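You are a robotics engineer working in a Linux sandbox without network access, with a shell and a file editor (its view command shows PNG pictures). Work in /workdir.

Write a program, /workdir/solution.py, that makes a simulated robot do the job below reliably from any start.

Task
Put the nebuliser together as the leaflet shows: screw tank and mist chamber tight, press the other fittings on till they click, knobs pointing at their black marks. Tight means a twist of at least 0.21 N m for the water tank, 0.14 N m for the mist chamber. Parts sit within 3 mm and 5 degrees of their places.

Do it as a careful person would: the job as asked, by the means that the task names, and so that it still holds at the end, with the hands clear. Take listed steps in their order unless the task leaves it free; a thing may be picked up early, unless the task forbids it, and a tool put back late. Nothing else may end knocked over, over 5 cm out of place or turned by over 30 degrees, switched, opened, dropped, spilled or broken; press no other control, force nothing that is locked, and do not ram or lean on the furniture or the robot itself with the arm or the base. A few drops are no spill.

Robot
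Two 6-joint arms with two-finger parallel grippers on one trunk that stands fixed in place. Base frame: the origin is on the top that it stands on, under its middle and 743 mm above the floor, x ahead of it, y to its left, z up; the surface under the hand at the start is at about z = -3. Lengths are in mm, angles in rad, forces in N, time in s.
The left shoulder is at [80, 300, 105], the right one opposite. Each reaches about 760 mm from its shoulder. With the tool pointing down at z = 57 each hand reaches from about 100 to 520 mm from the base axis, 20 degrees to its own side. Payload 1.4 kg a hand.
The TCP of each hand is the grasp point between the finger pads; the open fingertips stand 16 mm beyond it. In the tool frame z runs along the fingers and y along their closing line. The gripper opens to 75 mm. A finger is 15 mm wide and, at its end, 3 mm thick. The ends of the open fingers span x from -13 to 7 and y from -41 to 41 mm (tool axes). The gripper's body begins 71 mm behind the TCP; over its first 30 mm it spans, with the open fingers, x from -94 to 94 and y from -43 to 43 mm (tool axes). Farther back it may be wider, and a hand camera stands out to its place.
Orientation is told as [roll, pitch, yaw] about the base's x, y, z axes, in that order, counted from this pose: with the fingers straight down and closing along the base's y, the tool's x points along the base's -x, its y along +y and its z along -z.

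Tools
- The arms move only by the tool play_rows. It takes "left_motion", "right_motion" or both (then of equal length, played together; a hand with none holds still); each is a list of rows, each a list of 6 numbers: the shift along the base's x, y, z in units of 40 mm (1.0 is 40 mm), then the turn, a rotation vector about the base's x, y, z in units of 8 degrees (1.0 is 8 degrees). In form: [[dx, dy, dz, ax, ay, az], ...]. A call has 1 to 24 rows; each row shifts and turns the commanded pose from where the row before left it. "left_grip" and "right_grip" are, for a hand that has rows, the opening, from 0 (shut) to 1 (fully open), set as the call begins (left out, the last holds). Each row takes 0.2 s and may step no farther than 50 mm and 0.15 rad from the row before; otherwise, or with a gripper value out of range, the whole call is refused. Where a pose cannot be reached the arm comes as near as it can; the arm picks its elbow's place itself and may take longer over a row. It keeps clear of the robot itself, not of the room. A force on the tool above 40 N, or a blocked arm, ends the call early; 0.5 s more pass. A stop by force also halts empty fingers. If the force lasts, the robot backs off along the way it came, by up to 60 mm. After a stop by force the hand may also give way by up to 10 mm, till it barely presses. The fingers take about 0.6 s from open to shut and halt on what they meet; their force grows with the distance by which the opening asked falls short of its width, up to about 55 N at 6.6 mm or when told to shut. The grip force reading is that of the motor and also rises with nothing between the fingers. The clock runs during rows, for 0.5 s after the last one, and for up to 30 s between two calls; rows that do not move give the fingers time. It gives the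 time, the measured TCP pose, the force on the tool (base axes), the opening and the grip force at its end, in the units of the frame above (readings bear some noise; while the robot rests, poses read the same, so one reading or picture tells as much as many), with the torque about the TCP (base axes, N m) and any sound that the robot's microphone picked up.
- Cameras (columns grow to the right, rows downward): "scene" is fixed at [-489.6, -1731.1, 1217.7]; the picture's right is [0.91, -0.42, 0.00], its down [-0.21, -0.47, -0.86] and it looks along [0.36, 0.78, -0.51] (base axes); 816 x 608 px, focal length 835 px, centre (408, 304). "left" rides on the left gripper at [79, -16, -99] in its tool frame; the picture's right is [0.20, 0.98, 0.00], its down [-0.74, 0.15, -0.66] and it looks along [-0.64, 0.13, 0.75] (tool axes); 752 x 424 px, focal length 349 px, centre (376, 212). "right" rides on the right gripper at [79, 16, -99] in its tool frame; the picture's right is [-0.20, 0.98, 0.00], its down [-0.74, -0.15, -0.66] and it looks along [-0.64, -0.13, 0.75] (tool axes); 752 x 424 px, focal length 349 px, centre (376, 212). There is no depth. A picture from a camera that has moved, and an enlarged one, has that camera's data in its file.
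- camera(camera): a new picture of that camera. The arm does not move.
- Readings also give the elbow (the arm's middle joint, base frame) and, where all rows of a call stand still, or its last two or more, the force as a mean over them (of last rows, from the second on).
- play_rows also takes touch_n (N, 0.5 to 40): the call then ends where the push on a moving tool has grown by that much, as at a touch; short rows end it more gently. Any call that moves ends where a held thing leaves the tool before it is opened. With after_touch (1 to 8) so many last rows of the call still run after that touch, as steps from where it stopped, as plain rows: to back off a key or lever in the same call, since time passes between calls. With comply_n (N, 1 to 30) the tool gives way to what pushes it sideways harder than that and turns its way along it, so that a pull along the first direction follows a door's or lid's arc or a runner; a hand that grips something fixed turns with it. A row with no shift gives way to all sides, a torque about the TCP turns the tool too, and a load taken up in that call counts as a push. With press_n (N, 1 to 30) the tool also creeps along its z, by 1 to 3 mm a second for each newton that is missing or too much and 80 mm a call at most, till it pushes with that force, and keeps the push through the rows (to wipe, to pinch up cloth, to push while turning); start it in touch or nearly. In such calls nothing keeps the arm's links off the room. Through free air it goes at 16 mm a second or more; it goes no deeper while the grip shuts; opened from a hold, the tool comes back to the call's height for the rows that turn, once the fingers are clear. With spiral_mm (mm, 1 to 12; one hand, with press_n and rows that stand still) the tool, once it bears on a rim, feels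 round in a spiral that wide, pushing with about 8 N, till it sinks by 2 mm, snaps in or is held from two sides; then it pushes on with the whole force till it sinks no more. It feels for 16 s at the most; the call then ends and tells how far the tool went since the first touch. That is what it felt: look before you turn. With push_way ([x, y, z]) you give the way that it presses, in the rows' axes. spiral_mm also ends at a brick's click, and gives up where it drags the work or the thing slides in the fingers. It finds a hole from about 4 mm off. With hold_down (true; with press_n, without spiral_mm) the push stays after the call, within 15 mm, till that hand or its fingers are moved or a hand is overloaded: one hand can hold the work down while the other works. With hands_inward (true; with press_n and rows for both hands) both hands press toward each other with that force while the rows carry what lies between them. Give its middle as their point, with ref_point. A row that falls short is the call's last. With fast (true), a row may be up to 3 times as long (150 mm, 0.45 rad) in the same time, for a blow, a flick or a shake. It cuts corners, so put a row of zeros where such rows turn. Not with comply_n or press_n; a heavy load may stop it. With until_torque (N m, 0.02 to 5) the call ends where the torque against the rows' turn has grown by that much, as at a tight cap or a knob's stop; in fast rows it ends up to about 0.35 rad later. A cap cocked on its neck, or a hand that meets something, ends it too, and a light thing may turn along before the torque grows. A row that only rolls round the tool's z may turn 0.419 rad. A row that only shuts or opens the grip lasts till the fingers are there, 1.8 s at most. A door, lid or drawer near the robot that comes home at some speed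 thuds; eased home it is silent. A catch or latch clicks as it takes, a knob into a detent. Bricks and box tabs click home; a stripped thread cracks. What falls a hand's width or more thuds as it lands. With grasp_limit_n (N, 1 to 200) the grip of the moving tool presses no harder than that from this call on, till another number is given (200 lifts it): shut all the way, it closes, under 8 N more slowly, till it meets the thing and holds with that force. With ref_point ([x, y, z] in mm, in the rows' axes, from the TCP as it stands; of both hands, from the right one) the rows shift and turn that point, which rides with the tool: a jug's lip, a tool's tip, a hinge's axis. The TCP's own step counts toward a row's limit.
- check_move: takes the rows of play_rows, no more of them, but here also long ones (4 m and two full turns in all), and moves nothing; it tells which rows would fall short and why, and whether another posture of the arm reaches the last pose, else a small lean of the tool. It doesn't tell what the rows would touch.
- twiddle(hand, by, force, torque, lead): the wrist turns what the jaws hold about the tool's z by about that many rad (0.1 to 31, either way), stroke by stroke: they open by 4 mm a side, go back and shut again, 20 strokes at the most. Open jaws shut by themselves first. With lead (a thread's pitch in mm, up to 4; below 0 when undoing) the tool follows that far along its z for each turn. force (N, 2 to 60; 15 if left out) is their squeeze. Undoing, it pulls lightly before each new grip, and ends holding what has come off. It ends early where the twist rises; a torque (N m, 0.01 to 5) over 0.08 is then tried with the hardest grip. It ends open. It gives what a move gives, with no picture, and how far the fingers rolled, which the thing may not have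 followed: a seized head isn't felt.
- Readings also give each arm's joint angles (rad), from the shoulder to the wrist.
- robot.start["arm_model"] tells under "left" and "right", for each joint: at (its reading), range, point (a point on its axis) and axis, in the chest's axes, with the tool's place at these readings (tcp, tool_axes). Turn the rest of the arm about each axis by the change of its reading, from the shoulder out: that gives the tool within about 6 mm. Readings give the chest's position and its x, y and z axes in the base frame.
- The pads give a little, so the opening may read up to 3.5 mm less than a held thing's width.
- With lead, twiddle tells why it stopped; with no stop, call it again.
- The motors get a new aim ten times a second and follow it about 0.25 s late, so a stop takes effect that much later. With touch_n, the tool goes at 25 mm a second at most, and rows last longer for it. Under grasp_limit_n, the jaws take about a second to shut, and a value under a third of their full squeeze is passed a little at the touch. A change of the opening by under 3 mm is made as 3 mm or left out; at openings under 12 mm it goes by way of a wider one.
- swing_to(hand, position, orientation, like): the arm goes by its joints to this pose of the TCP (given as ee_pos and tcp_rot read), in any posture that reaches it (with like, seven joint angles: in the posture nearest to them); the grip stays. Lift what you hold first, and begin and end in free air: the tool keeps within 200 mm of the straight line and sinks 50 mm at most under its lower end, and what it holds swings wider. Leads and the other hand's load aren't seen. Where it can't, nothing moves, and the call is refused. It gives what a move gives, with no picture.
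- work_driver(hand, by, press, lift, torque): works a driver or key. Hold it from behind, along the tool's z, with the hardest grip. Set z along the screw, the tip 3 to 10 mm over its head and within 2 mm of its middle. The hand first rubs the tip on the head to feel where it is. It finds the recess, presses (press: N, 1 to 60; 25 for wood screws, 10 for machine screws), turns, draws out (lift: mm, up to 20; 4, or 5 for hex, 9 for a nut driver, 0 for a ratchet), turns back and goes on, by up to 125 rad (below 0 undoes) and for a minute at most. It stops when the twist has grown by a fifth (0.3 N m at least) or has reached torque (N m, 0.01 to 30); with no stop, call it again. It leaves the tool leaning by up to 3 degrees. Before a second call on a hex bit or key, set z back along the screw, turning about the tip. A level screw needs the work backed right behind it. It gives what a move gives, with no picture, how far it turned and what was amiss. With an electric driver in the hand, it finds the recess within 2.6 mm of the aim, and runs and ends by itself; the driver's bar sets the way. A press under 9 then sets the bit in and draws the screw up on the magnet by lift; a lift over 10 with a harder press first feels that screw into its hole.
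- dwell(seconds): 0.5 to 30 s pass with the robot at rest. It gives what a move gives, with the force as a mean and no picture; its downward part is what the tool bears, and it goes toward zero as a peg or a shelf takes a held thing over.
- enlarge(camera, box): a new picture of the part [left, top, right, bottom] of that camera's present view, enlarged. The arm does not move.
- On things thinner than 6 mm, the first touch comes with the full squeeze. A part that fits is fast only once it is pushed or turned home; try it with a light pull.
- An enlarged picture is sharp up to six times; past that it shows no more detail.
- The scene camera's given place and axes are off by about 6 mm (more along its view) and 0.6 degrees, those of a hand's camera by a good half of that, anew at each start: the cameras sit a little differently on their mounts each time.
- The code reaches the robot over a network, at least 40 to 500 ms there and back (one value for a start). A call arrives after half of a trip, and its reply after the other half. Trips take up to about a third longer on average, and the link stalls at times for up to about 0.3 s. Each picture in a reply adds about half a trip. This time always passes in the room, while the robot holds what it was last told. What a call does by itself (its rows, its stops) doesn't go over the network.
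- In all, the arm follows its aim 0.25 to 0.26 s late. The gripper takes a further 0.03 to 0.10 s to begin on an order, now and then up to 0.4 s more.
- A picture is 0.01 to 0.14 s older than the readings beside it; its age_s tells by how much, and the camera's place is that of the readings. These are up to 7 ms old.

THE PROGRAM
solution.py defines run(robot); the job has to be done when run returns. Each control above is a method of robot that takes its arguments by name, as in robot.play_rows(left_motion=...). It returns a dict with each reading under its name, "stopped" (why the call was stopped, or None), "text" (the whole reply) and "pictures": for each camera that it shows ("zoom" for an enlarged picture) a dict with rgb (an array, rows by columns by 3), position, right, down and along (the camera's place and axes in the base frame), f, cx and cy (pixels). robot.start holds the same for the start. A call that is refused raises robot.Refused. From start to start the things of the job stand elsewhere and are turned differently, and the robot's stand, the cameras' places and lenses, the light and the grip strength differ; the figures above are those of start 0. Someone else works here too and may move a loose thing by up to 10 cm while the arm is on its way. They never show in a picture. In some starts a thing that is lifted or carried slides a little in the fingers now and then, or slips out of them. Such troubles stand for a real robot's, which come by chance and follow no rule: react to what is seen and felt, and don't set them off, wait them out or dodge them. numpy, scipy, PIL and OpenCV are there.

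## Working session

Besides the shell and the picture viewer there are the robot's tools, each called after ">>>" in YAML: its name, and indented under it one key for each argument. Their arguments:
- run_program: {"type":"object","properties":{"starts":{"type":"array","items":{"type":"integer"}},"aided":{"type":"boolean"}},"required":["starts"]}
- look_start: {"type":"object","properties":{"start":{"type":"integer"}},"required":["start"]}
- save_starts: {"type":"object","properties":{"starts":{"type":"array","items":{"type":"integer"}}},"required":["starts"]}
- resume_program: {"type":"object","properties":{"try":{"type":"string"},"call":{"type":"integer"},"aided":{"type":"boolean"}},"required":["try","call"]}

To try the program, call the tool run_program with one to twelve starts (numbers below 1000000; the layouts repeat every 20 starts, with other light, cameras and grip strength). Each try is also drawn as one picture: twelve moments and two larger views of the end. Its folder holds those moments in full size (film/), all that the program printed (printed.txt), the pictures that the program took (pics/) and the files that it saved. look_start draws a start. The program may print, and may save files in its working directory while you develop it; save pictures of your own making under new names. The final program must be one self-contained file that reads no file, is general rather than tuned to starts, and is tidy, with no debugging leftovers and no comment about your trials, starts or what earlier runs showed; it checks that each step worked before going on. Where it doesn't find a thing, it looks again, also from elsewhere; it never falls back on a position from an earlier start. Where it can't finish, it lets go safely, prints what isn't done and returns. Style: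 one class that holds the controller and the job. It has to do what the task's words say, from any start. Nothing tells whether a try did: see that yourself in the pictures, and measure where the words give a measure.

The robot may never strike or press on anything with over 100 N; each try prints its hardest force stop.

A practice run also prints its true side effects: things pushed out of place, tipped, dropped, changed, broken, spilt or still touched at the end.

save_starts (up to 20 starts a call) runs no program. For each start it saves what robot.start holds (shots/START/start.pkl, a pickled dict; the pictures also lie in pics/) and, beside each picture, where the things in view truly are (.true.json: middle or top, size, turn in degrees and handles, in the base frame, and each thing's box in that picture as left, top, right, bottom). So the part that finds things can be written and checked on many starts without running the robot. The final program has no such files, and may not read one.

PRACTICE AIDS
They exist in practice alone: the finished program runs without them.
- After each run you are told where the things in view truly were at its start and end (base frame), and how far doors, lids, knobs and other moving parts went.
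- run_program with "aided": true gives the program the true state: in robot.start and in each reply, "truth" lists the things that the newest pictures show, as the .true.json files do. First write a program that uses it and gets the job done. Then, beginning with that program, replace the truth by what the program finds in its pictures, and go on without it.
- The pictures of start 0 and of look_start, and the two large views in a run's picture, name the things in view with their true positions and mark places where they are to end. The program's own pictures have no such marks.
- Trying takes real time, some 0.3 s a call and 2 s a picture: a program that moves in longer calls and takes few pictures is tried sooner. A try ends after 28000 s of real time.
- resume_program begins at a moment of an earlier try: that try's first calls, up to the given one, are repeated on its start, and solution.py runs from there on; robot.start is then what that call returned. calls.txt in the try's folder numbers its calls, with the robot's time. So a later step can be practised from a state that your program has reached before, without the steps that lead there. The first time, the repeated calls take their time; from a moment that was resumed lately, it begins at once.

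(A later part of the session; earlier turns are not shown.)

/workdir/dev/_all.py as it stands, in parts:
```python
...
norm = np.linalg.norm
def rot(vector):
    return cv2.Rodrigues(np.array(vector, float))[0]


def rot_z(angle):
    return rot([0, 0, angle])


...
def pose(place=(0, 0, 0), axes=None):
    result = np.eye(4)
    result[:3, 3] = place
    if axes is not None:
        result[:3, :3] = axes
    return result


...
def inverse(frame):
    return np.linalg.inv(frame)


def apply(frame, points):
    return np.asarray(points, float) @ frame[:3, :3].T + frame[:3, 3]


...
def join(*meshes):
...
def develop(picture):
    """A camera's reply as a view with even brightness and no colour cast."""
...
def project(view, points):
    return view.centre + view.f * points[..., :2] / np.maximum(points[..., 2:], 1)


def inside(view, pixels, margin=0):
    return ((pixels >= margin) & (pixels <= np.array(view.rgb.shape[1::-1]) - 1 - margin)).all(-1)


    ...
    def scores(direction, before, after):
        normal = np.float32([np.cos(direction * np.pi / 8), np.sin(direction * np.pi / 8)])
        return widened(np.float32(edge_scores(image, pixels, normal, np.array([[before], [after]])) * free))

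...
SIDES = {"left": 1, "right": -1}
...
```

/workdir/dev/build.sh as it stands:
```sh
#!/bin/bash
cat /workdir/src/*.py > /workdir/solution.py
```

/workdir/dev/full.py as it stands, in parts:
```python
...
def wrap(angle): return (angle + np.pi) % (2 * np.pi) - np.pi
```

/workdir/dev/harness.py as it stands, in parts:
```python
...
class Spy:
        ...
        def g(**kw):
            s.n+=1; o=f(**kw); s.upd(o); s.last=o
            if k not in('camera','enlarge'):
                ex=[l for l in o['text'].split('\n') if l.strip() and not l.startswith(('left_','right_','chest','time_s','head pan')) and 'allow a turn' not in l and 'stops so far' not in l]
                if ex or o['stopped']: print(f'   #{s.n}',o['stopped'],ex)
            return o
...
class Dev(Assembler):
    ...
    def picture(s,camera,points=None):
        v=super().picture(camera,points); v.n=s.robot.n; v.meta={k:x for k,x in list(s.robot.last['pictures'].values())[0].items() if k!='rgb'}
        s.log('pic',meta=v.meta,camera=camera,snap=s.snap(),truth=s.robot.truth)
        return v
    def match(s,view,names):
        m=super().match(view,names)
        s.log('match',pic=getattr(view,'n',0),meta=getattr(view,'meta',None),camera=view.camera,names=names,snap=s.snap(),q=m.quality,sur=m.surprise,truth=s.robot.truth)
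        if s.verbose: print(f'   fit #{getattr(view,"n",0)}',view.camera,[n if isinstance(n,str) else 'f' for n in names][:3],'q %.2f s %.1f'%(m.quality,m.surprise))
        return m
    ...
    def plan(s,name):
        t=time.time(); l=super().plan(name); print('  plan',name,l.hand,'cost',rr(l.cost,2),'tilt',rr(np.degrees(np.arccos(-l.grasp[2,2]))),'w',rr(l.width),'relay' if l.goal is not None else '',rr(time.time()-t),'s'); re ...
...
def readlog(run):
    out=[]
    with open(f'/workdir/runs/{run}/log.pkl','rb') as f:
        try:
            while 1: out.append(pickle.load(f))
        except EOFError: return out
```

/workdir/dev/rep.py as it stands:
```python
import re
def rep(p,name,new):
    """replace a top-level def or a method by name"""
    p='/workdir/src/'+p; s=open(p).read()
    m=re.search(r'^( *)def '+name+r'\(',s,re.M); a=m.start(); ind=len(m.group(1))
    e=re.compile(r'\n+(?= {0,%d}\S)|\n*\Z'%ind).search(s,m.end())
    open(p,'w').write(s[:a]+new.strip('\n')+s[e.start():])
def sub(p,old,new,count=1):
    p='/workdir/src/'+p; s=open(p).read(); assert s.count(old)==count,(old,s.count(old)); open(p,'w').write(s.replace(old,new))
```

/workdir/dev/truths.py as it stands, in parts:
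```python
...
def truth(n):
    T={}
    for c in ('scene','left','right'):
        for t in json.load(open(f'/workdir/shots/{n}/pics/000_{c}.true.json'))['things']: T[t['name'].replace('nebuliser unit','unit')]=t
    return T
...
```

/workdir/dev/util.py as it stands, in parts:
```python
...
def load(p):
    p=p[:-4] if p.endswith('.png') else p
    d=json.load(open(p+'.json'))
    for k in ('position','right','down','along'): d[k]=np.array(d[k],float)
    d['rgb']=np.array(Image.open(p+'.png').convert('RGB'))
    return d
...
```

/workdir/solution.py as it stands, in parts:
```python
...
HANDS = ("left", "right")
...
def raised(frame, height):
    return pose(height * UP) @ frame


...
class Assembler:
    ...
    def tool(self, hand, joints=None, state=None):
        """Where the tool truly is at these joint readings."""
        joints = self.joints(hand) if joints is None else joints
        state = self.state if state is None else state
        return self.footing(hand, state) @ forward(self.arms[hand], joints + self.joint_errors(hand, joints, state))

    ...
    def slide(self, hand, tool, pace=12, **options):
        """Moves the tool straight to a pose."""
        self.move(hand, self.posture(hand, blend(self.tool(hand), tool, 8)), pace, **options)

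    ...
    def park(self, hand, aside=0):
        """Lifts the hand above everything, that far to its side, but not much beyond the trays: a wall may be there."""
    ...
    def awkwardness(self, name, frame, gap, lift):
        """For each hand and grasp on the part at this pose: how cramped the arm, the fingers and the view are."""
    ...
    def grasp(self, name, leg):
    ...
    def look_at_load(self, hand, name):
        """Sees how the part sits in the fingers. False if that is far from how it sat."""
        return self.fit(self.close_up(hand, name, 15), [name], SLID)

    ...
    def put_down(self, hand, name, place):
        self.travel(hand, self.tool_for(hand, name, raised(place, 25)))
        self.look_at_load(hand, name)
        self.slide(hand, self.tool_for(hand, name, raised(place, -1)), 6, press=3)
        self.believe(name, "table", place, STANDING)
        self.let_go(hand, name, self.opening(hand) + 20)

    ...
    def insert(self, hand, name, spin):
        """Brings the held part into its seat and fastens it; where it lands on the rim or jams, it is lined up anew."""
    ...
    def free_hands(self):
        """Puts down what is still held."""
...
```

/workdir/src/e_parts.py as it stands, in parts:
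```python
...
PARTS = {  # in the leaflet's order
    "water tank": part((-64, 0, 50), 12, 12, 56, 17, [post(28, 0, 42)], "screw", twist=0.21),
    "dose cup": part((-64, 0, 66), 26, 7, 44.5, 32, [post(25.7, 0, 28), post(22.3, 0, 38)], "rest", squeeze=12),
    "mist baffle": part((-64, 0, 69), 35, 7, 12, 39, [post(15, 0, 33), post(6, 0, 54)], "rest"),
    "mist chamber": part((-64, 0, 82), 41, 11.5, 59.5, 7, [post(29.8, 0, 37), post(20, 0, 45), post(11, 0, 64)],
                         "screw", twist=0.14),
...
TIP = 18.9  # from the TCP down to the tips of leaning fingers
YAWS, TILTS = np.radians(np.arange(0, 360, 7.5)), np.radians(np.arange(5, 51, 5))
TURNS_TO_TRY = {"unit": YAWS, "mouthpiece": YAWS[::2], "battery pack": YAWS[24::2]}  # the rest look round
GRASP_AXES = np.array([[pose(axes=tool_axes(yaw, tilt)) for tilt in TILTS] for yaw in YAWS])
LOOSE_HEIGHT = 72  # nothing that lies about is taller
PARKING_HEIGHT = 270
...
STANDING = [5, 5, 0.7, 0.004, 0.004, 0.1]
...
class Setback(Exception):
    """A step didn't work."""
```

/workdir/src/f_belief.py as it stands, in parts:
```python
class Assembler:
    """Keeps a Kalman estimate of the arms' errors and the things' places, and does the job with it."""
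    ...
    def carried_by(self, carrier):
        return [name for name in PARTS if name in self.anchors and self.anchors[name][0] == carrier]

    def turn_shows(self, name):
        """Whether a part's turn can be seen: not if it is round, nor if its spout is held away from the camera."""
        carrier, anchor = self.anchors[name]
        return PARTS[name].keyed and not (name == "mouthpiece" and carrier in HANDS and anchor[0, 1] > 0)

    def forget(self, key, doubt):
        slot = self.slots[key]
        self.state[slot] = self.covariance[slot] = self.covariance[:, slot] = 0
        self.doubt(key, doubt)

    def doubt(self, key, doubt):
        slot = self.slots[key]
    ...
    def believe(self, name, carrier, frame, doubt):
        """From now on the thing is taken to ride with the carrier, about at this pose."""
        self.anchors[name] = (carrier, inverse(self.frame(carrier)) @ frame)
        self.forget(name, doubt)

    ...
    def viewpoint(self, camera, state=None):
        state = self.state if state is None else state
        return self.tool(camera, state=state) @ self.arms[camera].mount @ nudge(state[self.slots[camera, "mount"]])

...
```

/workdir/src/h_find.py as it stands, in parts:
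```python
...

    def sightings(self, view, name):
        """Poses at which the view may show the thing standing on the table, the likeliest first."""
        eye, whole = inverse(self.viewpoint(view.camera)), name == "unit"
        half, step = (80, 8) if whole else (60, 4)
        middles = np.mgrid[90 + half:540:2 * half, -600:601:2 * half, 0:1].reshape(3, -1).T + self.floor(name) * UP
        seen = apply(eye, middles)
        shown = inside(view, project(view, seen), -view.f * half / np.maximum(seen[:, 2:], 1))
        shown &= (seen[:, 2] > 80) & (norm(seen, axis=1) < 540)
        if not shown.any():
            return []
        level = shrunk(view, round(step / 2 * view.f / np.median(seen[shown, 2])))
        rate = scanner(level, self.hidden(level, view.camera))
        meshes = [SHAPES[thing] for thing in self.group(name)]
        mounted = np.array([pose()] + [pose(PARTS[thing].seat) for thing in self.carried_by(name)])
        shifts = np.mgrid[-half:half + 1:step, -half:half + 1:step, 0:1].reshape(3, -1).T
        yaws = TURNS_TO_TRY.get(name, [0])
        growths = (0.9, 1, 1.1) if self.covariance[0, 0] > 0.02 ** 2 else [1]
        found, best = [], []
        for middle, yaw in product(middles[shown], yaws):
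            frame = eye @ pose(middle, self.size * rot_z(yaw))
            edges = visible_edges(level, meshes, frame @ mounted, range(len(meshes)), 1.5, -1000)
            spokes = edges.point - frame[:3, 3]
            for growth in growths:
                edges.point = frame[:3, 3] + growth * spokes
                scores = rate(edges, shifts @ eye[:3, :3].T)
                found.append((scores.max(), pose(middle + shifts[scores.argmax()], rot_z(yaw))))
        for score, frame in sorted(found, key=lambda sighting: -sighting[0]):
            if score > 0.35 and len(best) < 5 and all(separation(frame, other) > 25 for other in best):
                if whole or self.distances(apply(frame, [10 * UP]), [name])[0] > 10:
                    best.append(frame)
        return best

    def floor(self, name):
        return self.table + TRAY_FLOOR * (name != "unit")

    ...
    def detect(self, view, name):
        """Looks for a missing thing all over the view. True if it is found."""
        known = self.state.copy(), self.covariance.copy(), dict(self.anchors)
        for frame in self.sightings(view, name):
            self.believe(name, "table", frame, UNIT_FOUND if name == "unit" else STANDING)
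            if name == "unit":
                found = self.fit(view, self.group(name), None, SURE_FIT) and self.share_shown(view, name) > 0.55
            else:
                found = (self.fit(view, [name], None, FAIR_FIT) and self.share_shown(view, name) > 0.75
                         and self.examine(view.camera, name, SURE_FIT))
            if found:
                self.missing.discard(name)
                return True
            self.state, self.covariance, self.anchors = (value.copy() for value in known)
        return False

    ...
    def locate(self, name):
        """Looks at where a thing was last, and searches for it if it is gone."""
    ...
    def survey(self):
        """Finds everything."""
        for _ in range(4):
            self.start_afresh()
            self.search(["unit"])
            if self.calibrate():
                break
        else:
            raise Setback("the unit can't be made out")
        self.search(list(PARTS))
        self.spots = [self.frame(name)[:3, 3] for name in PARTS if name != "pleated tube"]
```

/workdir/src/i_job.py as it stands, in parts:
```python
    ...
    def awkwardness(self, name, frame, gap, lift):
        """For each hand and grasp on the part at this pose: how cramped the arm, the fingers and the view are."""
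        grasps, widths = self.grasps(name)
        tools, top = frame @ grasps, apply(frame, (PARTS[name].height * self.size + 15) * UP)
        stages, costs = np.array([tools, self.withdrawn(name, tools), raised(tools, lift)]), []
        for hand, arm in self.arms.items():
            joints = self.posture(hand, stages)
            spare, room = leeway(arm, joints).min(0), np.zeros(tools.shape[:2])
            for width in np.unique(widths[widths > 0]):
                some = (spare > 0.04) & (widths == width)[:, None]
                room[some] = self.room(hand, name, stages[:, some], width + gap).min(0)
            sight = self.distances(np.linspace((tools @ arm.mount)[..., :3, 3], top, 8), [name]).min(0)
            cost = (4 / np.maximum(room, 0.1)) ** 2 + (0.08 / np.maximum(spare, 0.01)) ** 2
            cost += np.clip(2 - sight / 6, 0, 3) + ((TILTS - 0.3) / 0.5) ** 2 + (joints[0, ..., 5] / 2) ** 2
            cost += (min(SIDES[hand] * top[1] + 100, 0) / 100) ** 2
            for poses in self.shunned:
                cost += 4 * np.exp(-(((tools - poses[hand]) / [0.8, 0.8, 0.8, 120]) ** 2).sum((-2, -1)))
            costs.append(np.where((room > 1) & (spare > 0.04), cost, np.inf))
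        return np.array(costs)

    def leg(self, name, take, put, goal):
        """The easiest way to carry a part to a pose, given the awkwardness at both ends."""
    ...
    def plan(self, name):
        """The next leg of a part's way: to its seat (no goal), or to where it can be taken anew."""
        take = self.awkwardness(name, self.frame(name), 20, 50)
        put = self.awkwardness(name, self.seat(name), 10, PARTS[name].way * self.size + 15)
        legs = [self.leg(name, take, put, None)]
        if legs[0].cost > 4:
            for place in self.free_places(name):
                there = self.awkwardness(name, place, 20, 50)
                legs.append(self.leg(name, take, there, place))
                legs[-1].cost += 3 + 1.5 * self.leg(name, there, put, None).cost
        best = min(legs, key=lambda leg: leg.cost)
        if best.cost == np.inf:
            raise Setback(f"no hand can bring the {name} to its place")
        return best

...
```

View /tmp/sh.png

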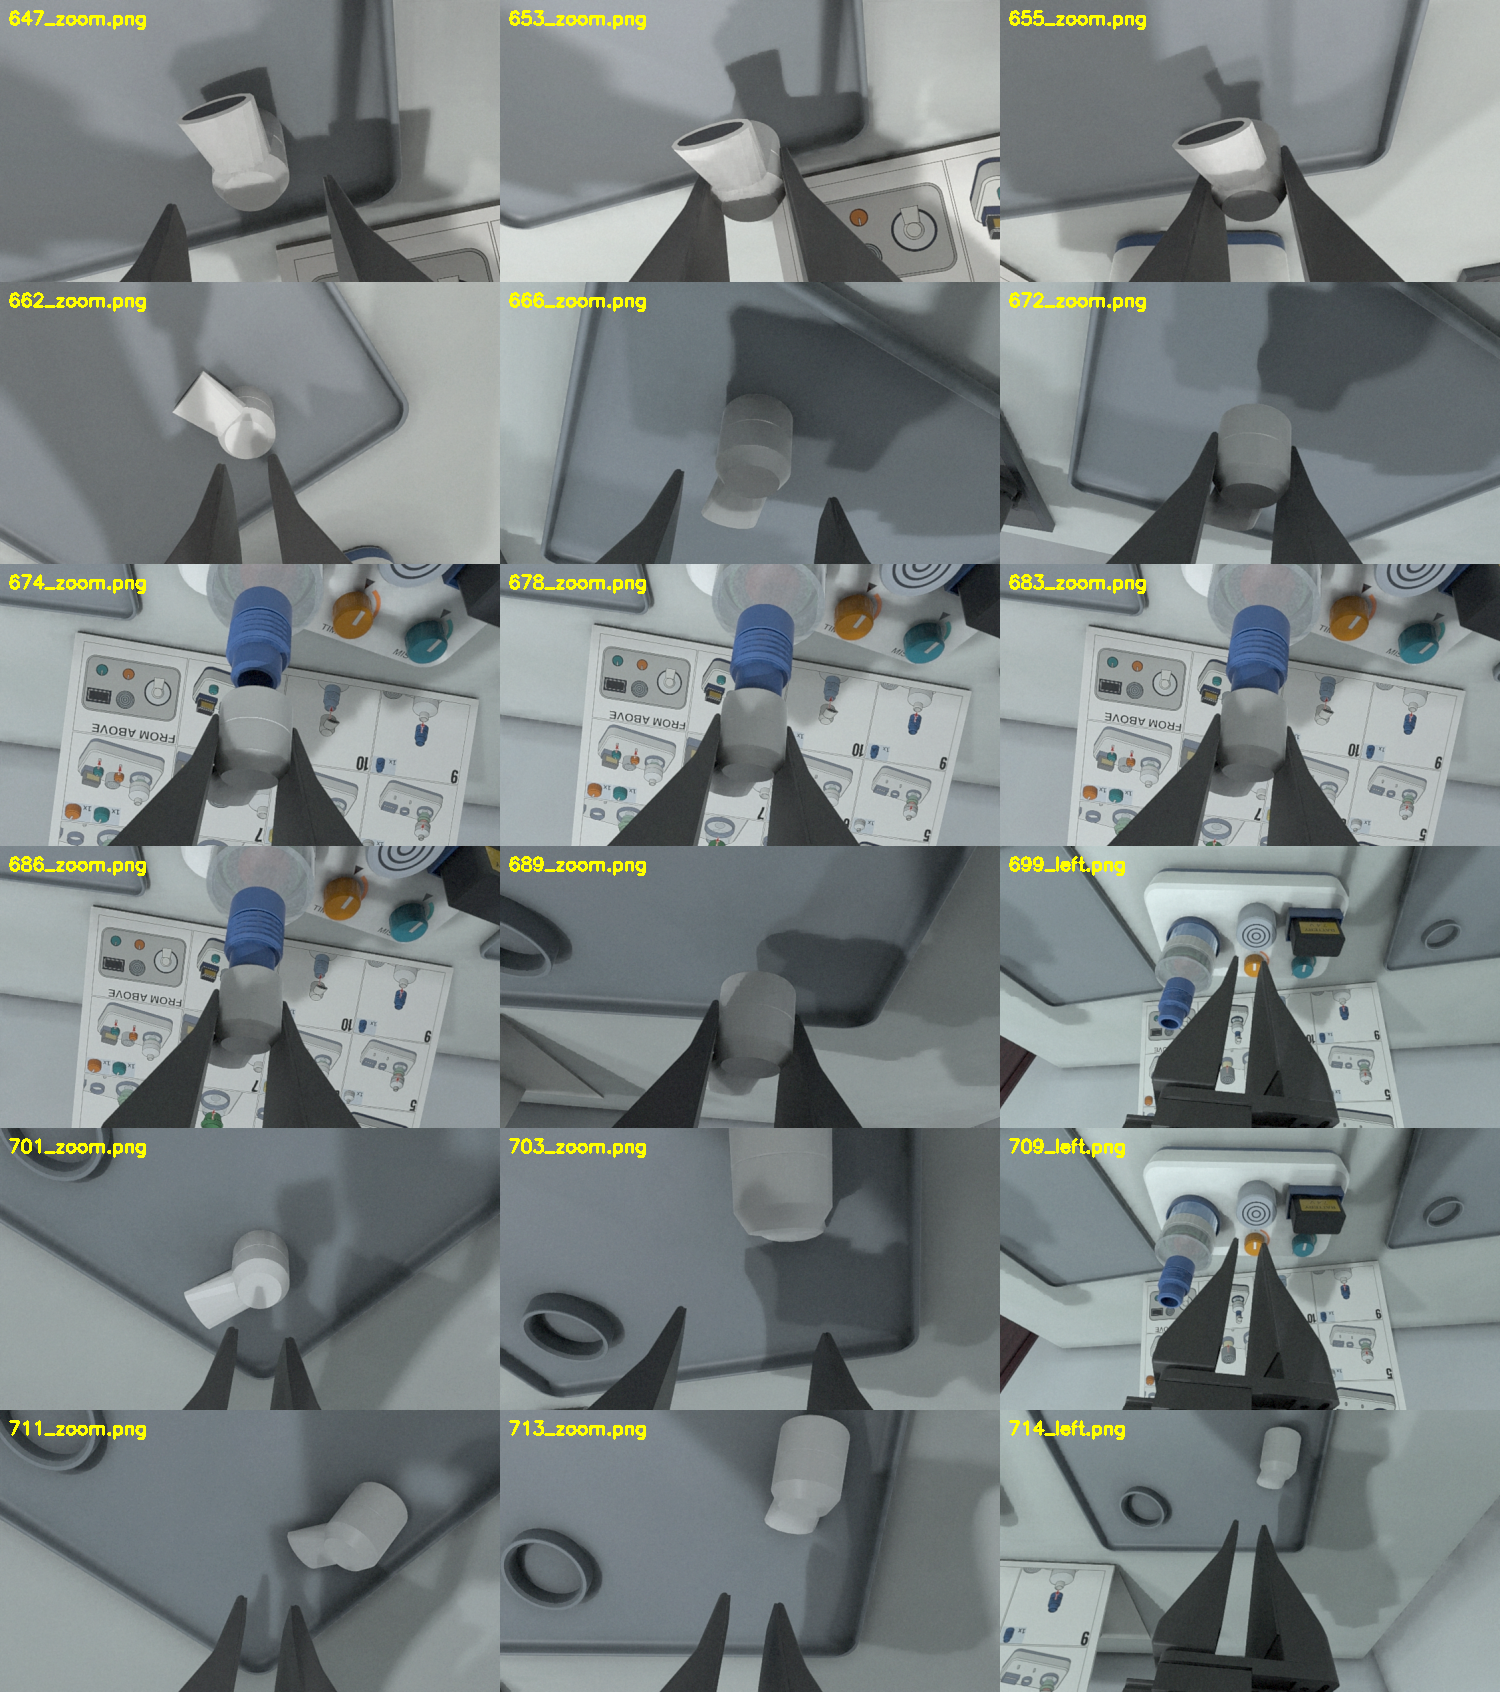

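```bash
cd /workdir/dev; export OMP_NUM_THREADS=1 OPENBLAS_NUM_THREADS=1; python - <<'E'
from rep import sub
sub('e_parts.py','''np.radians(np.arange(5, 51, 5))
TURNS_TO_TRY = {"unit": YAWS, "mouthpiece": YAWS[::2], "battery pack": YAWS[24::2]}  # the rest look round
''','''np.radians(np.r_[-20, -15, -10, 5:51:5])
TURNS = np.array([pose(axes=rot_z(yaw)) for yaw in YAWS])
ON_SPOUT = pose([0, 0, 10.8], rot([0.83, 0, 0]))  # how the mouthpiece lies when it has tipped over
POSES_TO_TRY = {"unit": TURNS, "battery pack": TURNS[24::2], "mouthpiece": [*TURNS[::2], *TURNS[::2] @ ON_SPOUT]}
''')
sub('h_find.py','''        yaws = TURNS_TO_TRY.get(name, [0])
''','')
sub('h_find.py','''        for middle, yaw in product(middles[shown], yaws):
            frame = eye @ pose(middle, self.size * rot_z(yaw))
''','''        for middle, lie in product(middles[shown], POSES_TO_TRY.get(name, [pose()])):
            place, axes = middle + self.size * lie[:3, 3], lie[:3, :3]
            frame = eye @ pose(place, self.size * axes)
''')
sub('h_find.py','pose(middle + shifts[scores.argmax()], rot_z(yaw))','pose(place + shifts[scores.argmax()], axes)')
sub('h_find.py','''[self.frame(name)[:3, 3] for name in PARTS if name''','''[np.r_[self.frame(name)[:2, 3], self.floor(name)] for name in PARTS if name''')
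sub('f_belief.py','''        slot = self.slots[key]
        if key in PARTS and not self.turn_shows(key):
            doubt = [*doubt[:5], 1e-4]
        self.covariance[slot, slot] += np.square(doubt)
''','''        slot, errors = self.slots[key], np.diag(doubt)
        if key in PARTS and not self.turn_shows(key):
            errors[5, 5] = 1e-4
        if key in self.carried_by("table"):  # also a tipped part can only slide and turn on the table
            errors = errors @ np.kron(np.eye(2), self.anchors[key][1][:3, :3])
        self.covariance[np.ix_(slot, slot)] += errors.T @ errors
''')
sub('i_job.py','''            cost += (min(SIDES[hand] * top[1] + 100, 0) / 100) ** 2
''','''            cost += (min(SIDES[hand] * top[1] + 100, 0) / 100) ** 2 + 5 * (TILTS < 0)
''')
sub('i_job.py','''        legs = [self.leg(name, take, put, None)]
        if legs[0].cost > 4:
''','''        legs = [self.leg(name, take, put, None)]
        if self.frame(name)[2, 2] < 0.8:  # a tipped part is stood up first
            legs[0].cost = np.inf
        if legs[0].cost > 4:
''')
E
cat > t_tip.py <<'E'
import sys
from harness import *
from PIL import Image
def pics(run):
    fs=sorted(glob.glob(f'/workdir/runs/{run}/pics/*.json'),key=lambda f:int(f.split('/')[-1].split('_')[0]))
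    return [f for f in fs if not f.split('/')[-1].startswith('000')]
def restore(run,e,start):
    A=Assembler(SimpleNamespace(start=start)); A.__dict__.update(copy.deepcopy(e['snap'])); return A
if __name__=='__main__':
  for run in sys.argv[3:]:
    lo,hi=map(int,sys.argv[1:3])
    L=[e for e in readlog(run) if e['kind']=='pic']; F=pics(run); assert len(L)==len(F),(len(L),len(F))
    mk=glob.glob(f'/workdir/runs/{run}/mark_*.pkl')[0]; start=pickle.load(open(mk,'rb'))['_start']
    for e,f in zip(L,F):
        if not lo<=e['n']<=hi or 'mouthpiece' not in e['truth']: continue
        A=restore(run,e,start); t=e['truth']['mouthpiece']
        if 'unit' in A.missing or A.anchors.get('mouthpiece',['table'])[0]!='table': continue
        v=develop({**e['meta'],'rgb':np.array(Image.open(f[:-4]+'png').convert('RGB'))}); v.camera=e['camera']
        if not inside(v,project(v,apply(inverse(A.viewpoint(v.camera)),t['centre'])),25): continue
        A.missing.add('mouthpiece'); t0=time.time(); S=A.sightings(v,'mouthpiece'); t0=time.time()-t0; out=[]
        for fr in S:
            if norm(fr[:2,3]-t['centre'][:2])>35: out.append('.'); continue
            A.believe('mouthpiece','table',fr,STANDING); m=A.match(v,['mouthpiece']); g=A.frame('mouthpiece',m.state)
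            out.append('%s q%.2f y%d'%('T' if fr[2,2]<.9 else 'U',m.quality,np.degrees(wrap(np.arctan2(g[1,0],g[0,0])-np.radians(t['yaw'])))))
        print(run[-3:],e['n'],f.split('_')[-1][:-5],'tilt',t['tilt'],'%.1fs'%t0,' | '.join(out))
E
python t_tip.py 930 1080 038_start91 | head -30; python t_tip.py 20 75 038_start9[0-5] 040_start9[6-9] | head -60
```

```text
t91 930 right tilt 48 2.7s T q0.77 y1 | . | . | . | .
t91 934 left tilt 48 2.5s T q0.71 y-1 | . | . | . | .
t91 939 right tilt 48 2.6s . | T q0.75 y1 | . | U q0.42 y8 | .
t91 940 zoom tilt 48 1.1s T q0.74 y1 | U q0.27 y4 | U q0.31 y164 | T q0.19 y-170 | .
t91 949 right tilt 48 2.7s T q0.75 y0 | . | . | . | .
t91 952 left tilt 48 2.3s . | . | . | . | .
t91 955 right tilt 48 2.1s U q0.38 y65 | . | . | . | T q0.68 y-8
t91 956 zoom tilt 48 1.1s U q0.22 y73 | T q0.32 y91 | T q0.35 y39 | T q0.30 y-121 | U q0.22 y-92
t91 968 left tilt 48 2.3s . | . | . | . | .
t91 973 right tilt 48 2.4s . | . | . | . | .
t91 994 left tilt 48 2.5s . | . | . | . | .
t91 1002 right tilt 48 2.4s T q0.77 y1 | . | . | . | .
t91 1009 right tilt 48 2.4s . | . | . | . | .
t91 1016 left tilt 48 2.4s T q0.74 y-1 | . | . | . | .
t91 1018 left tilt 48 2.6s T q0.71 y-1 | . | U q0.31 y-64 | . | .
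t91 1022 right tilt 48 2.9s T q0.77 y1 | . | . | . | .
t91 1023 zoom tilt 48 1.1s T q0.75 y1 | U q0.27 y4 | U q0.30 y164 | T q0.19 y-170 | T q0.20 y29
t91 1030 right tilt 48 2.9s T q0.76 y0 | . | . | . | .
t91 1034 left tilt 48 2.4s . | . | . | . | .
t91 1037 right tilt 48 2.1s U q0.33 y70 | . | . | . | .
t91 1051 left tilt 48 2.2s . | . | . | . | .
t91 1056 right tilt 48 2.4s . | . | . | . | .
t91 1077 left tilt 48 2.5s . | . | . | . | .Traceback (most recent call last):
  File "/workdir/dev/t_tip.py", line 12, in <module>
    L=[e for e in readlog(run) if e['kind']=='pic']; F=pics(run); assert len(L)==len(F),(len(L),len(F))
                  ~~~~~~~^^^^^
  File "/workdir/dev/harness.py", line 76, in readlog
    with open(f'/workdir/runs/{run}/log.pkl','rb') as f:
         ~~~~^^^^^^^^^^^^^^^^^^^^^^^^^^^^^^^^^^^^^
FileNotFoundError: [Errno 2] No such file or directory: '/workdir/runs/038_start9[0-5]/log.pkl'
```

```bash
cd /workdir/dev; export OMP_NUM_THREADS=1 OPENBLAS_NUM_THREADS=1; (python t_tip.py 20 85 038_start9{0,1,2,3,4,5} 040_start9{6,7,8,9} > /tmp/a.txt &  python t_tip.py 20 85 036_start7{0,1,2,3,4,5,6,7,8,9} 037_start8{1,3,4,5,6,7,8,9} > /tmp/b.txt; wait); cat /tmp/a.txt /tmp/b.txt | sed 's/ | \.//g' | cut -c1-110
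```

```text
t90 21 left tilt 0 2.3s .
t90 23 left tilt 0 2.8s . | U q0.24 y-76
t90 31 right tilt 0 2.7s . | T q0.40 y-171 | U q0.60 y0 | T q0.32 y-2
t90 33 zoom tilt 0 1.0s U q0.76 y0 | T q0.34 y-179 | U q0.20 y162 | T q0.29 y-5
t90 35 zoom tilt 0 1.3s T q0.38 y-173 | U q0.78 y0 | T q0.29 y-6 | U q0.22 y179 | U q0.42 y-100
t90 59 left tilt 0 2.7s .
t90 69 zoom tilt 0 2.0s . | U q0.62 y0
t90 70 left tilt 0 2.5s . | U q0.55 y0
t90 73 zoom tilt 0 1.9s .
t90 82 zoom tilt 0 1.9s .
t91 20 right tilt 0 2.9s .
t91 24 left tilt 0 2.9s . | U q0.61 y-2
t91 26 left tilt 0 2.9s .
t91 35 right tilt 0 2.9s . | U q0.67 y0
t91 37 zoom tilt 0 1.3s U q0.75 y0 | T q0.32 y-167 | T q0.31 y-3 | U q0.39 y-93 | U q0.21 y-170
t91 46 right tilt 0 3.0s U q0.63 y0
t91 49 left tilt 0 2.4s .
t91 53 right tilt 0 2.2s . | U q0.36 y87
t91 75 left tilt 0 2.4s . | U q0.62 y0
t92 21 left tilt 0 2.8s U q0.56 y3 | T q0.21 y-98
t92 23 left tilt 0 3.0s .
t92 32 right tilt 0 2.9s . | T q0.43 y176 | U q0.66 y1
t92 35 zoom tilt 0 1.2s T q0.42 y175 | U q0.74 y1
t92 36 zoom tilt 0 1.0s U q0.75 y1 | T q0.33 y-176 | T q0.29 y0 | U q0.21 y169
t92 43 right tilt 0 3.3s U q0.69 y1
t92 46 left tilt 0 2.6s .
t92 50 right tilt 0 2.6s .
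t92 76 left tilt 0 3.0s U q0.61 y-1
t93 24 left tilt 0 2.6s . | U q0.63 y-2
t93 26 left tilt 0 2.6s .
t93 28 zoom tilt 0 0.4s .
t93 36 right tilt 0 2.9s . | U q0.67 y0
t93 37 zoom tilt 0 1.2s U q0.77 y0 | T q0.26 y167 | U q0.47 y-94 | T q0.30 y-28
t93 45 right tilt 0 2.9s U q0.63 y0
t93 48 left tilt 0 2.3s .
t93 52 right tilt 0 2.2s .
t93 75 left tilt 0 2.9s U q0.60 y0 | T q0.34 y-16 | T q0.35 y-95 | T q0.26 y85
t93 85 zoom tilt 0 1.6s .
t94 21 left tilt 0 2.6s .
t94 23 left tilt 0 3.0s .
t94 29 right tilt 0 3.0s U q0.69 y0 | T q0.46 y172 | T q0.45 y-10
t94 31 zoom tilt 0 1.1s U q0.79 y0 | T q0.41 y175 | T q0.40 y-2 | U q0.31 y167 | U q0.47 y-102
t94 33 zoom tilt 0 0.9s U q0.79 y0 | T q0.37 y178 | T q0.31 y-10 | U q0.29 y167 | U q0.47 y-158
t94 41 right tilt 0 2.9s T q0.36 y157 | T q0.48 y-11 | U q0.65 y0
t94 45 left tilt 0 2.5s .
t94 48 right tilt 0 2.2s .
t94 65 left tilt 0 2.4s .
t94 83 left tilt 0 3.0s .
t95 21 left tilt 0 2.7s U q0.60 y-1
t95 23 left tilt 0 3.0s .
t95 31 zoom tilt 0 0.7s U q0.39 y-40 | U q0.63 y0 | T q0.27 y-88 | U q0.25 y-95 | T q0.32 y-3
t95 35 right tilt 0 2.8s .
t95 43 right tilt 0 2.9s . | U q0.67 y0
t95 46 left tilt 0 2.4s .
t95 51 right tilt 0 2.2s .
t95 73 left tilt 0 2.5s U q0.61 y0 | T q0.35 y-91
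t96 20 right tilt 0 2.5s .
t96 24 left tilt 0 2.3s .
t96 28 left tilt 0 5.2s U q0.66 y1 | T q0.30 y140
t96 32 left tilt 0 2.2s .
t96 44 left tilt 0 2.2s U q0.62 y2 | T q0.51 y123
t96 46 left tilt 0 2.9s U q0.62 y2 | T q0.35 y-97 | U q0.34 y-143
t96 53 zoom tilt 0 0.6s U q0.64 y0 | U q0.20 y174 | U q0.17 y-71 | U q0.49 y67 | T q0.21 y-9
t96 57 right tilt 0 3.1s . | U q0.68 y0 | T q0.40 y177
t96 63 right tilt 0 2.9s T q0.46 y-173 | T q0.41 y-11
t96 74 right tilt 0 2.4s . | T q0.28 y-127
t97 21 left tilt 0 2.4s .
t97 25 left tilt 0 4.5s . | T q0.34 y147
t97 27 left tilt 0 3.0s U q0.59 y0
t97 29 left tilt 0 2.0s U q0.64 y0 | U q0.38 y-46 | U q0.43 y43
t97 33 right tilt 0 2.1s U q0.64 y0 | T q0.43 y178
t97 37 right tilt 0 2.5s . | U q0.58 y-1
t97 41 left tilt 0 2.1s .
t97 43 left tilt 0 2.8s .
t97 51 right tilt 0 2.9s U q0.62 y0 | T q0.36 y-153 | U q0.32 y177
t97 54 zoom tilt 0 0.8s U q0.73 y0 | T q0.25 y-16 | T q0.27 y-176 | U q0.26 y-178 | T q0.21 y130
t97 60 right tilt 0 2.9s . | U q0.60 y0 | T q0.45 y177
t97 63 left tilt 0 2.2s .
t97 67 right tilt 0 2.2s U q0.70 y0 | T q0.34 y178 | T q0.35 y-1 | U q0.45 y-121 | U q0.32 y179
t97 82 left tilt 0 2.3s .
t98 21 left tilt 0 2.0s .
t98 23 left tilt 0 2.7s .
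t98 32 right tilt 0 2.7s . | U q0.64 y0 | T q0.40 y-177 | U q0.35 y165
t98 35 zoom tilt 0 1.0s U q0.70 y-1 | T q0.34 y-179 | U q0.26 y166 | T q0.35 y165 | T q0.31 y-12
t98 36 zoom tilt 0 0.7s U q0.68 y-1 | T q0.35 y167 | T q0.31 y-11 | U q0.24 y166 | T q0.23 y28
t98 44 right tilt 0 2.7s . | T q0.49 y-179 | T q0.42 y-13
t98 70 left tilt 0 2.1s .
t98 79 zoom tilt 0 1.9s .
t99 20 right tilt 0 2.8s U q0.55 y1 | U q0.44 y47
t99 24 left tilt 0 2.4s .
t99 26 left tilt 0 2.8s .
t99 35 right tilt 0 2.8s U q0.65 y0
t99 38 zoom tilt 0 1.0s U q0.67 y0 | T q0.32 y-1 | T q0.19 y76 | T q0.23 y-148 | T q0.25 y40
t99 44 right tilt 0 2.9s .
t99 53 right tilt 0 2.2s U q0.65 y0 | T q0.30 y0
t99 82 left tilt 0 2.2s .
t70 21 left tilt 0 2.3s .
t70 23 left tilt 0 2.9s .
t70 25 zoom tilt 0 0.5s .
t70 33 right tilt 0 2.8s T q0.49 y175 | T q0.38 y0 | U q0.68 y0
t70 35 zoom tilt 0 1.2s T q0.40 y-174 | T q0.31 y-6 | U q0.80 y0 | U q0.20 y161 | T q0.23 y144
t70 54 left tilt 0 2.5s . | U q0.64 y0
t70 63 zoom tilt 0 2.0s U q0.67 y0
t70 68 zoom tilt 0 2.0s U q0.66 y0
t71 20 right tilt 0 2.6s .
t71 24 left tilt 0 2.6s . | U q0.61 y-1
t71 26 left tilt 0 2.8s .
t71 34 right tilt 0 3.0s . | T q0.33 y173 | T q0.33 y0
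t71 36 zoom tilt 0 1.2s U q0.76 y0 | T q0.33 y-160 | T q0.23 y150 | T q0.27 y2 | U q0.37 y-94
t71 44 right tilt 0 2.9s . | U q0.56 y0
t71 47 left tilt 0 2.5s .
t71 51 right tilt 0 2.2s .
t71 69 left tilt 0 2.5s . | U q0.62 y-1
t71 78 zoom tilt 0 1.7s . | U q0.63 y-1
t72 21 left tilt 0 2.3s U q0.60 y3 | T q0.35 y174 | T q0.33 y101
t72 23 left tilt 0 2.9s .
t72 25 zoom tilt 0 0.4s . | U q0.60 y1
t72 33 right tilt 0 2.8s . | T q0.41 y176
t72 37 zoom tilt 0 1.0s T q0.40 y-174 | U q0.77 y1 | T q0.32 y-8 | U q0.23 y172
t72 44 right tilt 0 3.0s U q0.62 y0
t72 47 left tilt 0 2.5s .
t72 51 right tilt 0 2.5s .
t72 68 left tilt 0 2.6s .
t72 75 zoom tilt 0 2.1s .
t72 84 zoom tilt 0 2.1s .
t73 24 left tilt 0 2.6s . | U q0.60 y-2
t73 26 left tilt 0 2.9s .
t73 28 zoom tilt 0 0.5s .
t73 35 right tilt 0 2.7s . | U q0.64 y0
t73 36 zoom tilt 0 1.0s U q0.76 y0 | T q0.35 y173 | U q0.23 y-170 | T q0.30 y-16
t73 45 right tilt 0 3.0s U q0.68 y0
t73 48 left tilt 0 2.4s .
t73 51 right tilt 0 2.2s .
t73 67 left tilt 0 2.8s .
t73 74 zoom tilt 0 2.1s .
t74 21 left tilt 0 2.5s .
t74 23 left tilt 0 2.8s .
t74 30 right tilt 0 2.9s U q0.68 y0 | T q0.44 y-176
t74 32 zoom tilt 0 0.9s U q0.72 y0 | T q0.36 y-177 | T q0.35 y-10 | T q0.36 y167 | U q0.29 y167
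t74 40 right tilt 0 3.0s . | U q0.68 y0 | T q0.45 y-176 | T q0.41 y-11
t74 44 left tilt 0 2.4s .
t74 47 right tilt 0 2.2s .
t74 66 left tilt 0 2.1s .
t74 73 zoom tilt 0 1.7s .
t75 21 left tilt 0 2.5s U q0.62 y-1
t75 23 left tilt 0 2.6s .
t75 32 zoom tilt 0 0.7s U q0.64 y0 | U q0.40 y-40 | T q0.24 y-85 | T q0.14 y-31
t75 36 right tilt 0 2.8s .
t75 44 right tilt 0 2.9s . | U q0.61 y0
t75 47 left tilt 0 2.3s .
t75 52 right tilt 0 2.2s .
t75 69 left tilt 0 1.7s U q0.64 y-1 | T q0.28 y150
t75 72 zoom tilt 0 1.5s . | T q0.42 y126 | T q0.30 y-89
t76 20 right tilt 0 2.5s U q0.64 y0
t76 24 left tilt 0 2.3s U q0.63 y3 | T q0.42 y138 | U q0.32 y-175 | T q0.30 y37
t76 26 left tilt 0 2.7s .
t76 36 right tilt 0 2.8s . | U q0.69 y0 | T q0.41 y-179
t76 38 zoom tilt 0 1.4s U q0.77 y0 | T q0.39 y174 | T q0.33 y-12 | U q0.28 y167
t76 44 right tilt 0 2.9s U q0.66 y0 | T q0.46 y-173 | T q0.38 y-8
t76 49 left tilt 0 2.3s .
t76 53 right tilt 0 2.4s .
t76 68 left tilt 0 1.4s U q0.66 y1 | U q0.35 y167 | U q0.47 y65
t76 77 zoom tilt 0 1.5s . | T q0.40 y109 | T q0.28 y-59
t77 21 left tilt 0 2.5s .
t77 23 left tilt 0 2.8s .
t77 29 right tilt 0 2.9s U q0.60 y2 | T q0.40 y-170 | U q0.27 y179
t77 33 zoom tilt 0 1.0s T q0.31 y-166 | U q0.69 y0 | U q0.25 y-177 | T q0.26 y-14 | T q0.23 y155
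t77 34 zoom tilt 0 0.8s U q0.71 y0 | T q0.30 y-170 | U q0.25 y-177 | T q0.24 y159 | T q0.25 y-14
t77 41 right tilt 0 2.9s . | T q0.42 y-166 | U q0.57 y0
t77 45 left tilt 0 2.5s .
t77 48 right tilt 0 2.3s U q0.66 y0 | T q0.42 y-151 | U q0.31 y-178 | T q0.34 y158 | T q0.31 y0
t77 68 left tilt 0 2.3s .
t77 77 zoom tilt 0 1.8s .
t78 21 left tilt 0 2.1s .
t78 23 left tilt 0 2.8s .
t78 31 right tilt 0 2.9s . | U q0.67 y0 | T q0.40 y-163
t78 34 zoom tilt 0 0.8s U q0.77 y-1 | T q0.40 y167 | U q0.25 y166 | T q0.32 y-12 | T q0.36 y-178
t78 41 right tilt 0 3.0s . | T q0.49 y-176 | U q0.54 y0
t78 42 zoom tilt 0 0.6s . | T q0.37 y177
t78 47 left tilt 0 2.3s .
t78 50 right tilt 0 2.3s . | T q0.43 y-146
t78 69 left tilt 0 2.2s .
t78 78 zoom tilt 0 1.8s .
t79 20 right tilt 0 2.7s U q0.52 y1
t79 24 left tilt 0 2.2s .
t79 26 left tilt 0 2.7s .
t79 34 right tilt 0 2.9s . | U q0.63 y-1
t79 38 zoom tilt 0 1.1s U q0.69 y-2 | T q0.22 y152 | T q0.30 y-2 | U q0.45 y-134 | T q0.20 y125
t79 44 right tilt 0 2.8s .
t79 53 right tilt 0 2.2s T q0.40 y-176 | T q0.37 y0 | U q0.66 y0
t79 54 zoom tilt 0 0.7s .
t79 81 left tilt 0 2.3s .
t81 21 left tilt 0 2.6s . | U q0.59 y1
t81 23 left tilt 0 2.7s . | U q0.57 y0
t81 25 zoom tilt 0 0.6s U q0.59 y0
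t81 30 zoom tilt 0 0.8s . | U q0.61 y0 | U q0.17 y-50
t81 34 right tilt 0 3.0s . | T q0.51 y-177 | U q0.70 y0
t81 42 right tilt 0 3.0s U q0.62 y0
t81 45 left tilt 0 2.4s .
t81 49 right tilt 0 2.4s .
t81 64 left tilt 0 2.3s U q0.57 y1 | T q0.31 y79 | T q0.23 y-116
t81 82 zoom tilt 0 2.1s .
t81 83 left tilt 0 2.7s .
t83 21 left tilt 0 2.7s U q0.61 y0 | T q0.32 y-31 | T q0.35 y-80
t83 23 left tilt 0 2.9s U q0.59 y0
t83 26 zoom tilt 0 0.3s .
t83 30 zoom tilt 0 0.6s . | U q0.68 y0 | U q0.43 y-42
t83 34 right tilt 0 2.8s . | T q0.45 y-177 | U q0.68 y0
t83 42 right tilt 0 2.7s U q0.66 y0
t83 45 left tilt 0 2.3s .
t83 49 right tilt 0 2.3s .
t84 21 left tilt 0 2.4s .
t84 23 left tilt 0 2.9s .
t84 30 right tilt 0 3.1s U q0.65 y0 | T q0.44 y178
t84 33 zoom tilt 0 1.1s U q0.74 y0 | T q0.35 y176 | T q0.33 y-9 | U q0.46 y-156
t84 41 right tilt 0 3.1s T q0.47 y176
t84 45 left tilt 0 2.4s .
t84 48 right tilt 0 2.2s .
t84 62 left tilt 0 2.7s U q0.63 y-2 | U q0.40 y41
t84 71 zoom tilt 0 2.3s U q0.60 y-1 | U q0.30 y-155 | U q0.41 y40
t84 80 zoom tilt 0 2.4s U q0.63 y-1 | U q0.43 y40 | U q0.34 y-154
t85 28 right tilt 0 3.0s U q0.58 y0
t85 32 left tilt 0 2.8s .
t85 34 left tilt 0 3.1s .
t85 45 right tilt 0 3.0s .
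t85 58 right tilt 0 3.0s U q0.64 y0
t85 59 zoom tilt 0 0.9s U q0.75 y0 | T q0.29 y-74 | U q0.29 y-179 | T q0.38 y2 | U q0.23 y29
t85 62 left tilt 0 2.5s .
t85 65 right tilt 0 2.4s .
t86 20 right tilt 0 2.6s U q0.63 y-1 | U q0.43 y47 | T q0.29 y167 | U q0.31 y152
t86 24 left tilt 0 2.5s .
t86 26 left tilt 0 2.9s .
t86 29 zoom tilt 0 0.4s .
t86 33 right tilt 0 2.8s U q0.64 y0 | T q0.36 y-164 | T q0.39 y-11 | U q0.31 y167
t86 38 zoom tilt 0 0.8s U q0.77 y0 | T q0.39 y167 | T q0.21 y-11 | U q0.25 y168 | T q0.25 y-159
t86 45 right tilt 0 3.0s T q0.51 y-178 | U q0.59 y0 | U q0.41 y-147 | U q0.36 y179
t86 54 right tilt 0 2.5s U q0.60 y0 | T q0.43 y-57 | T q0.29 y-102
t86 73 zoom tilt 0 1.2s .
t86 74 left tilt 0 1.7s .
t86 83 zoom tilt 0 1.4s .
t87 21 left tilt 0 2.4s .
t87 23 left tilt 0 3.1s .
t87 26 zoom tilt 0 0.6s U q0.66 y0 | U q0.23 y-64 | T q0.35 y90
t87 34 right tilt 0 3.2s T q0.44 y178 | U q0.71 y0
t87 37 zoom tilt 0 1.4s U q0.80 y0 | T q0.41 y176 | T q0.30 y-10 | U q0.27 y167
t87 44 right tilt 0 2.9s U q0.62 y0 | T q0.34 y-172 | T q0.30 y-9
t87 50 left tilt 0 2.5s .
t87 54 right tilt 0 2.2s .
t87 71 left tilt 0 2.3s U q0.61 y2 | U q0.37 y52
t87 78 zoom tilt 0 2.1s U q0.61 y0 | U q0.42 y64
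t88 21 left tilt 0 2.7s . | U q0.62 y0
t88 25 left tilt 0 4.6s .
t88 27 left tilt 0 3.3s U q0.63 y0
t88 29 left tilt 0 2.2s .
t88 41 left tilt 0 2.3s .
t88 43 left tilt 0 2.7s .
t88 44 zoom tilt 0 0.6s .
t88 56 right tilt 0 3.0s . | U q0.70 y0 | T q0.36 y0 | T q0.47 y179
t88 58 zoom tilt 0 1.4s U q0.76 y0 | U q0.34 y166
t88 59 zoom tilt 0 1.0s U q0.80 y0 | T q0.44 y-178 | T q0.35 y0 | U q0.32 y166
t88 78 zoom tilt 0 2.6s U q0.64 y-1
t88 79 left tilt 0 2.9s .
t89 21 left tilt 0 2.5s U q0.58 y3
t89 23 left tilt 0 2.6s .
t89 26 zoom tilt 0 0.5s .
t89 35 right tilt 0 2.8s T q0.39 y175 | U q0.64 y1 | T q0.34 y3
t89 37 zoom tilt 0 1.0s U q0.76 y1 | T q0.40 y-175 | T q0.34 y0 | U q0.23 y169 | U q0.41 y-100
t89 44 right tilt 0 2.8s U q0.63 y1 | U q0.32 y-172
t89 47 left tilt 0 2.2s .
t89 51 right tilt 0 2.1s .
t89 68 zoom tilt 0 2.1s . | U q0.64 y2
t89 69 left tilt 0 2.5s .
t89 78 zoom tilt 0 2.2s U q0.62 y-2
t89 83 zoom tilt 0 2.2s U q0.62 y-2
```

```bash
cd /workdir/dev; export OMP_NUM_THREADS=1 OPENBLAS_NUM_THREADS=1; cp ../old/src_ctx9/h_find.py ../old/src_ctx9/e_parts.py ../src/; python - <<'E'
from rep import sub
sub('e_parts.py','np.radians(np.arange(5, 51, 5))','np.radians(np.r_[-20, -15, -10, 5:51:5])')
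sub('e_parts.py','''LOOSE_HEIGHT = 72''','''ON_SPOUT = pose([0, 0, 10.8], rot([0.83, 0, 0]))  # how the mouthpiece lies when it has tipped over
LOOSE_HEIGHT = 72''')
sub('h_find.py','''    def sightings(self, view, name):
        """Poses at which the view may show the thing standing on the table, the likeliest first."""
''','''    def sightings(self, view, name, lie):
        """Poses at which the view may show the thing lying in that way on the table, the likeliest first."""
''')
sub('h_find.py','''[pose()] + [pose(PARTS[thing].seat)''','''[lie] + [pose(PARTS[thing].seat)''')
sub('h_find.py','pose(middle + shifts[scores.argmax()], rot_z(yaw))','pose(middle + shifts[scores.argmax()], rot_z(yaw)) @ lie')
sub('h_find.py','''        for frame in self.sightings(view, name):
''','''        frames = self.sightings(view, name, pose())
        if name == "mouthpiece" and name in self.anchors:  # whatever moved it may have tipped it
            frames += self.sightings(view, name, ON_SPOUT)
        for frame in frames:
''')
E
awk 'length>120' ../src/*.py; diff -r ../old/src_ctx9 ../src | grep -c '^>'
cat > tip.py <<'E'
import sys; sys.path.insert(0,'/workdir/dev')
from harness import *
N='mouthpiece'
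def run(robot):
    A=Dev(robot); t=time.time(); R=np.random.default_rng()
    try:
        A.survey()
        for k in range(5):
            A.shunned=[]; A.locate(N)
            take=A.awkwardness(N,A.frame(N),20,50); spot=A.spots[-1]
            for _ in range(60):
                place=pose(spot+[*R.uniform(-25,10,2),0],rot_z(R.uniform(-3.14,3.14)))@ON_SPOUT
                leg=A.leg(N,take,A.awkwardness(N,place,20,50),place)
                if leg.cost<25: break
            else: print('TIP no way'); break
            A.grasp(N,leg); h=leg.hand; A.slide(h,raised(A.tool(h),40)); A.put_down(h,N,place)
            A.picture(h); T=A.robot.truth[N]; print('TIP made',T['centre'],T['yaw'],T['tilt'],'@',A.robot.n)
            A.believe(N,'table',pose(spot+[20,20,0]),STANDING)
            for i in range(4):
                try:
                    if i: A.free_hands()
                    A.locate(N); leg=A.plan(N); h=leg.hand
                    if leg.goal is None: print('TIP believed upright'); break
                    A.grasp(N,leg); A.slide(h,raised(A.tool(h),40))
                    if not(A.look_at_load(h,N) or A.look_at_load(h,N)): raise Setback('load')
                    A.put_down(h,N,leg.goal@leg.spin); break
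                except Setback as e: print('TIP setback',e); A.shunned.append({h:A.tool(h) for h in HANDS})
            A.picture(h); T=A.robot.truth[N]; print('TIP after',T['centre'],T['yaw'],T['tilt'],'@',A.robot.n)
        for h in HANDS: A.park(h)
    except Exception: traceback.print_exc(file=sys.stdout)
    print('real',time.time()-t,'cpu',time.process_time(),' '*2500)
E
cp tip.py ../solution.py
```

```text
18
```

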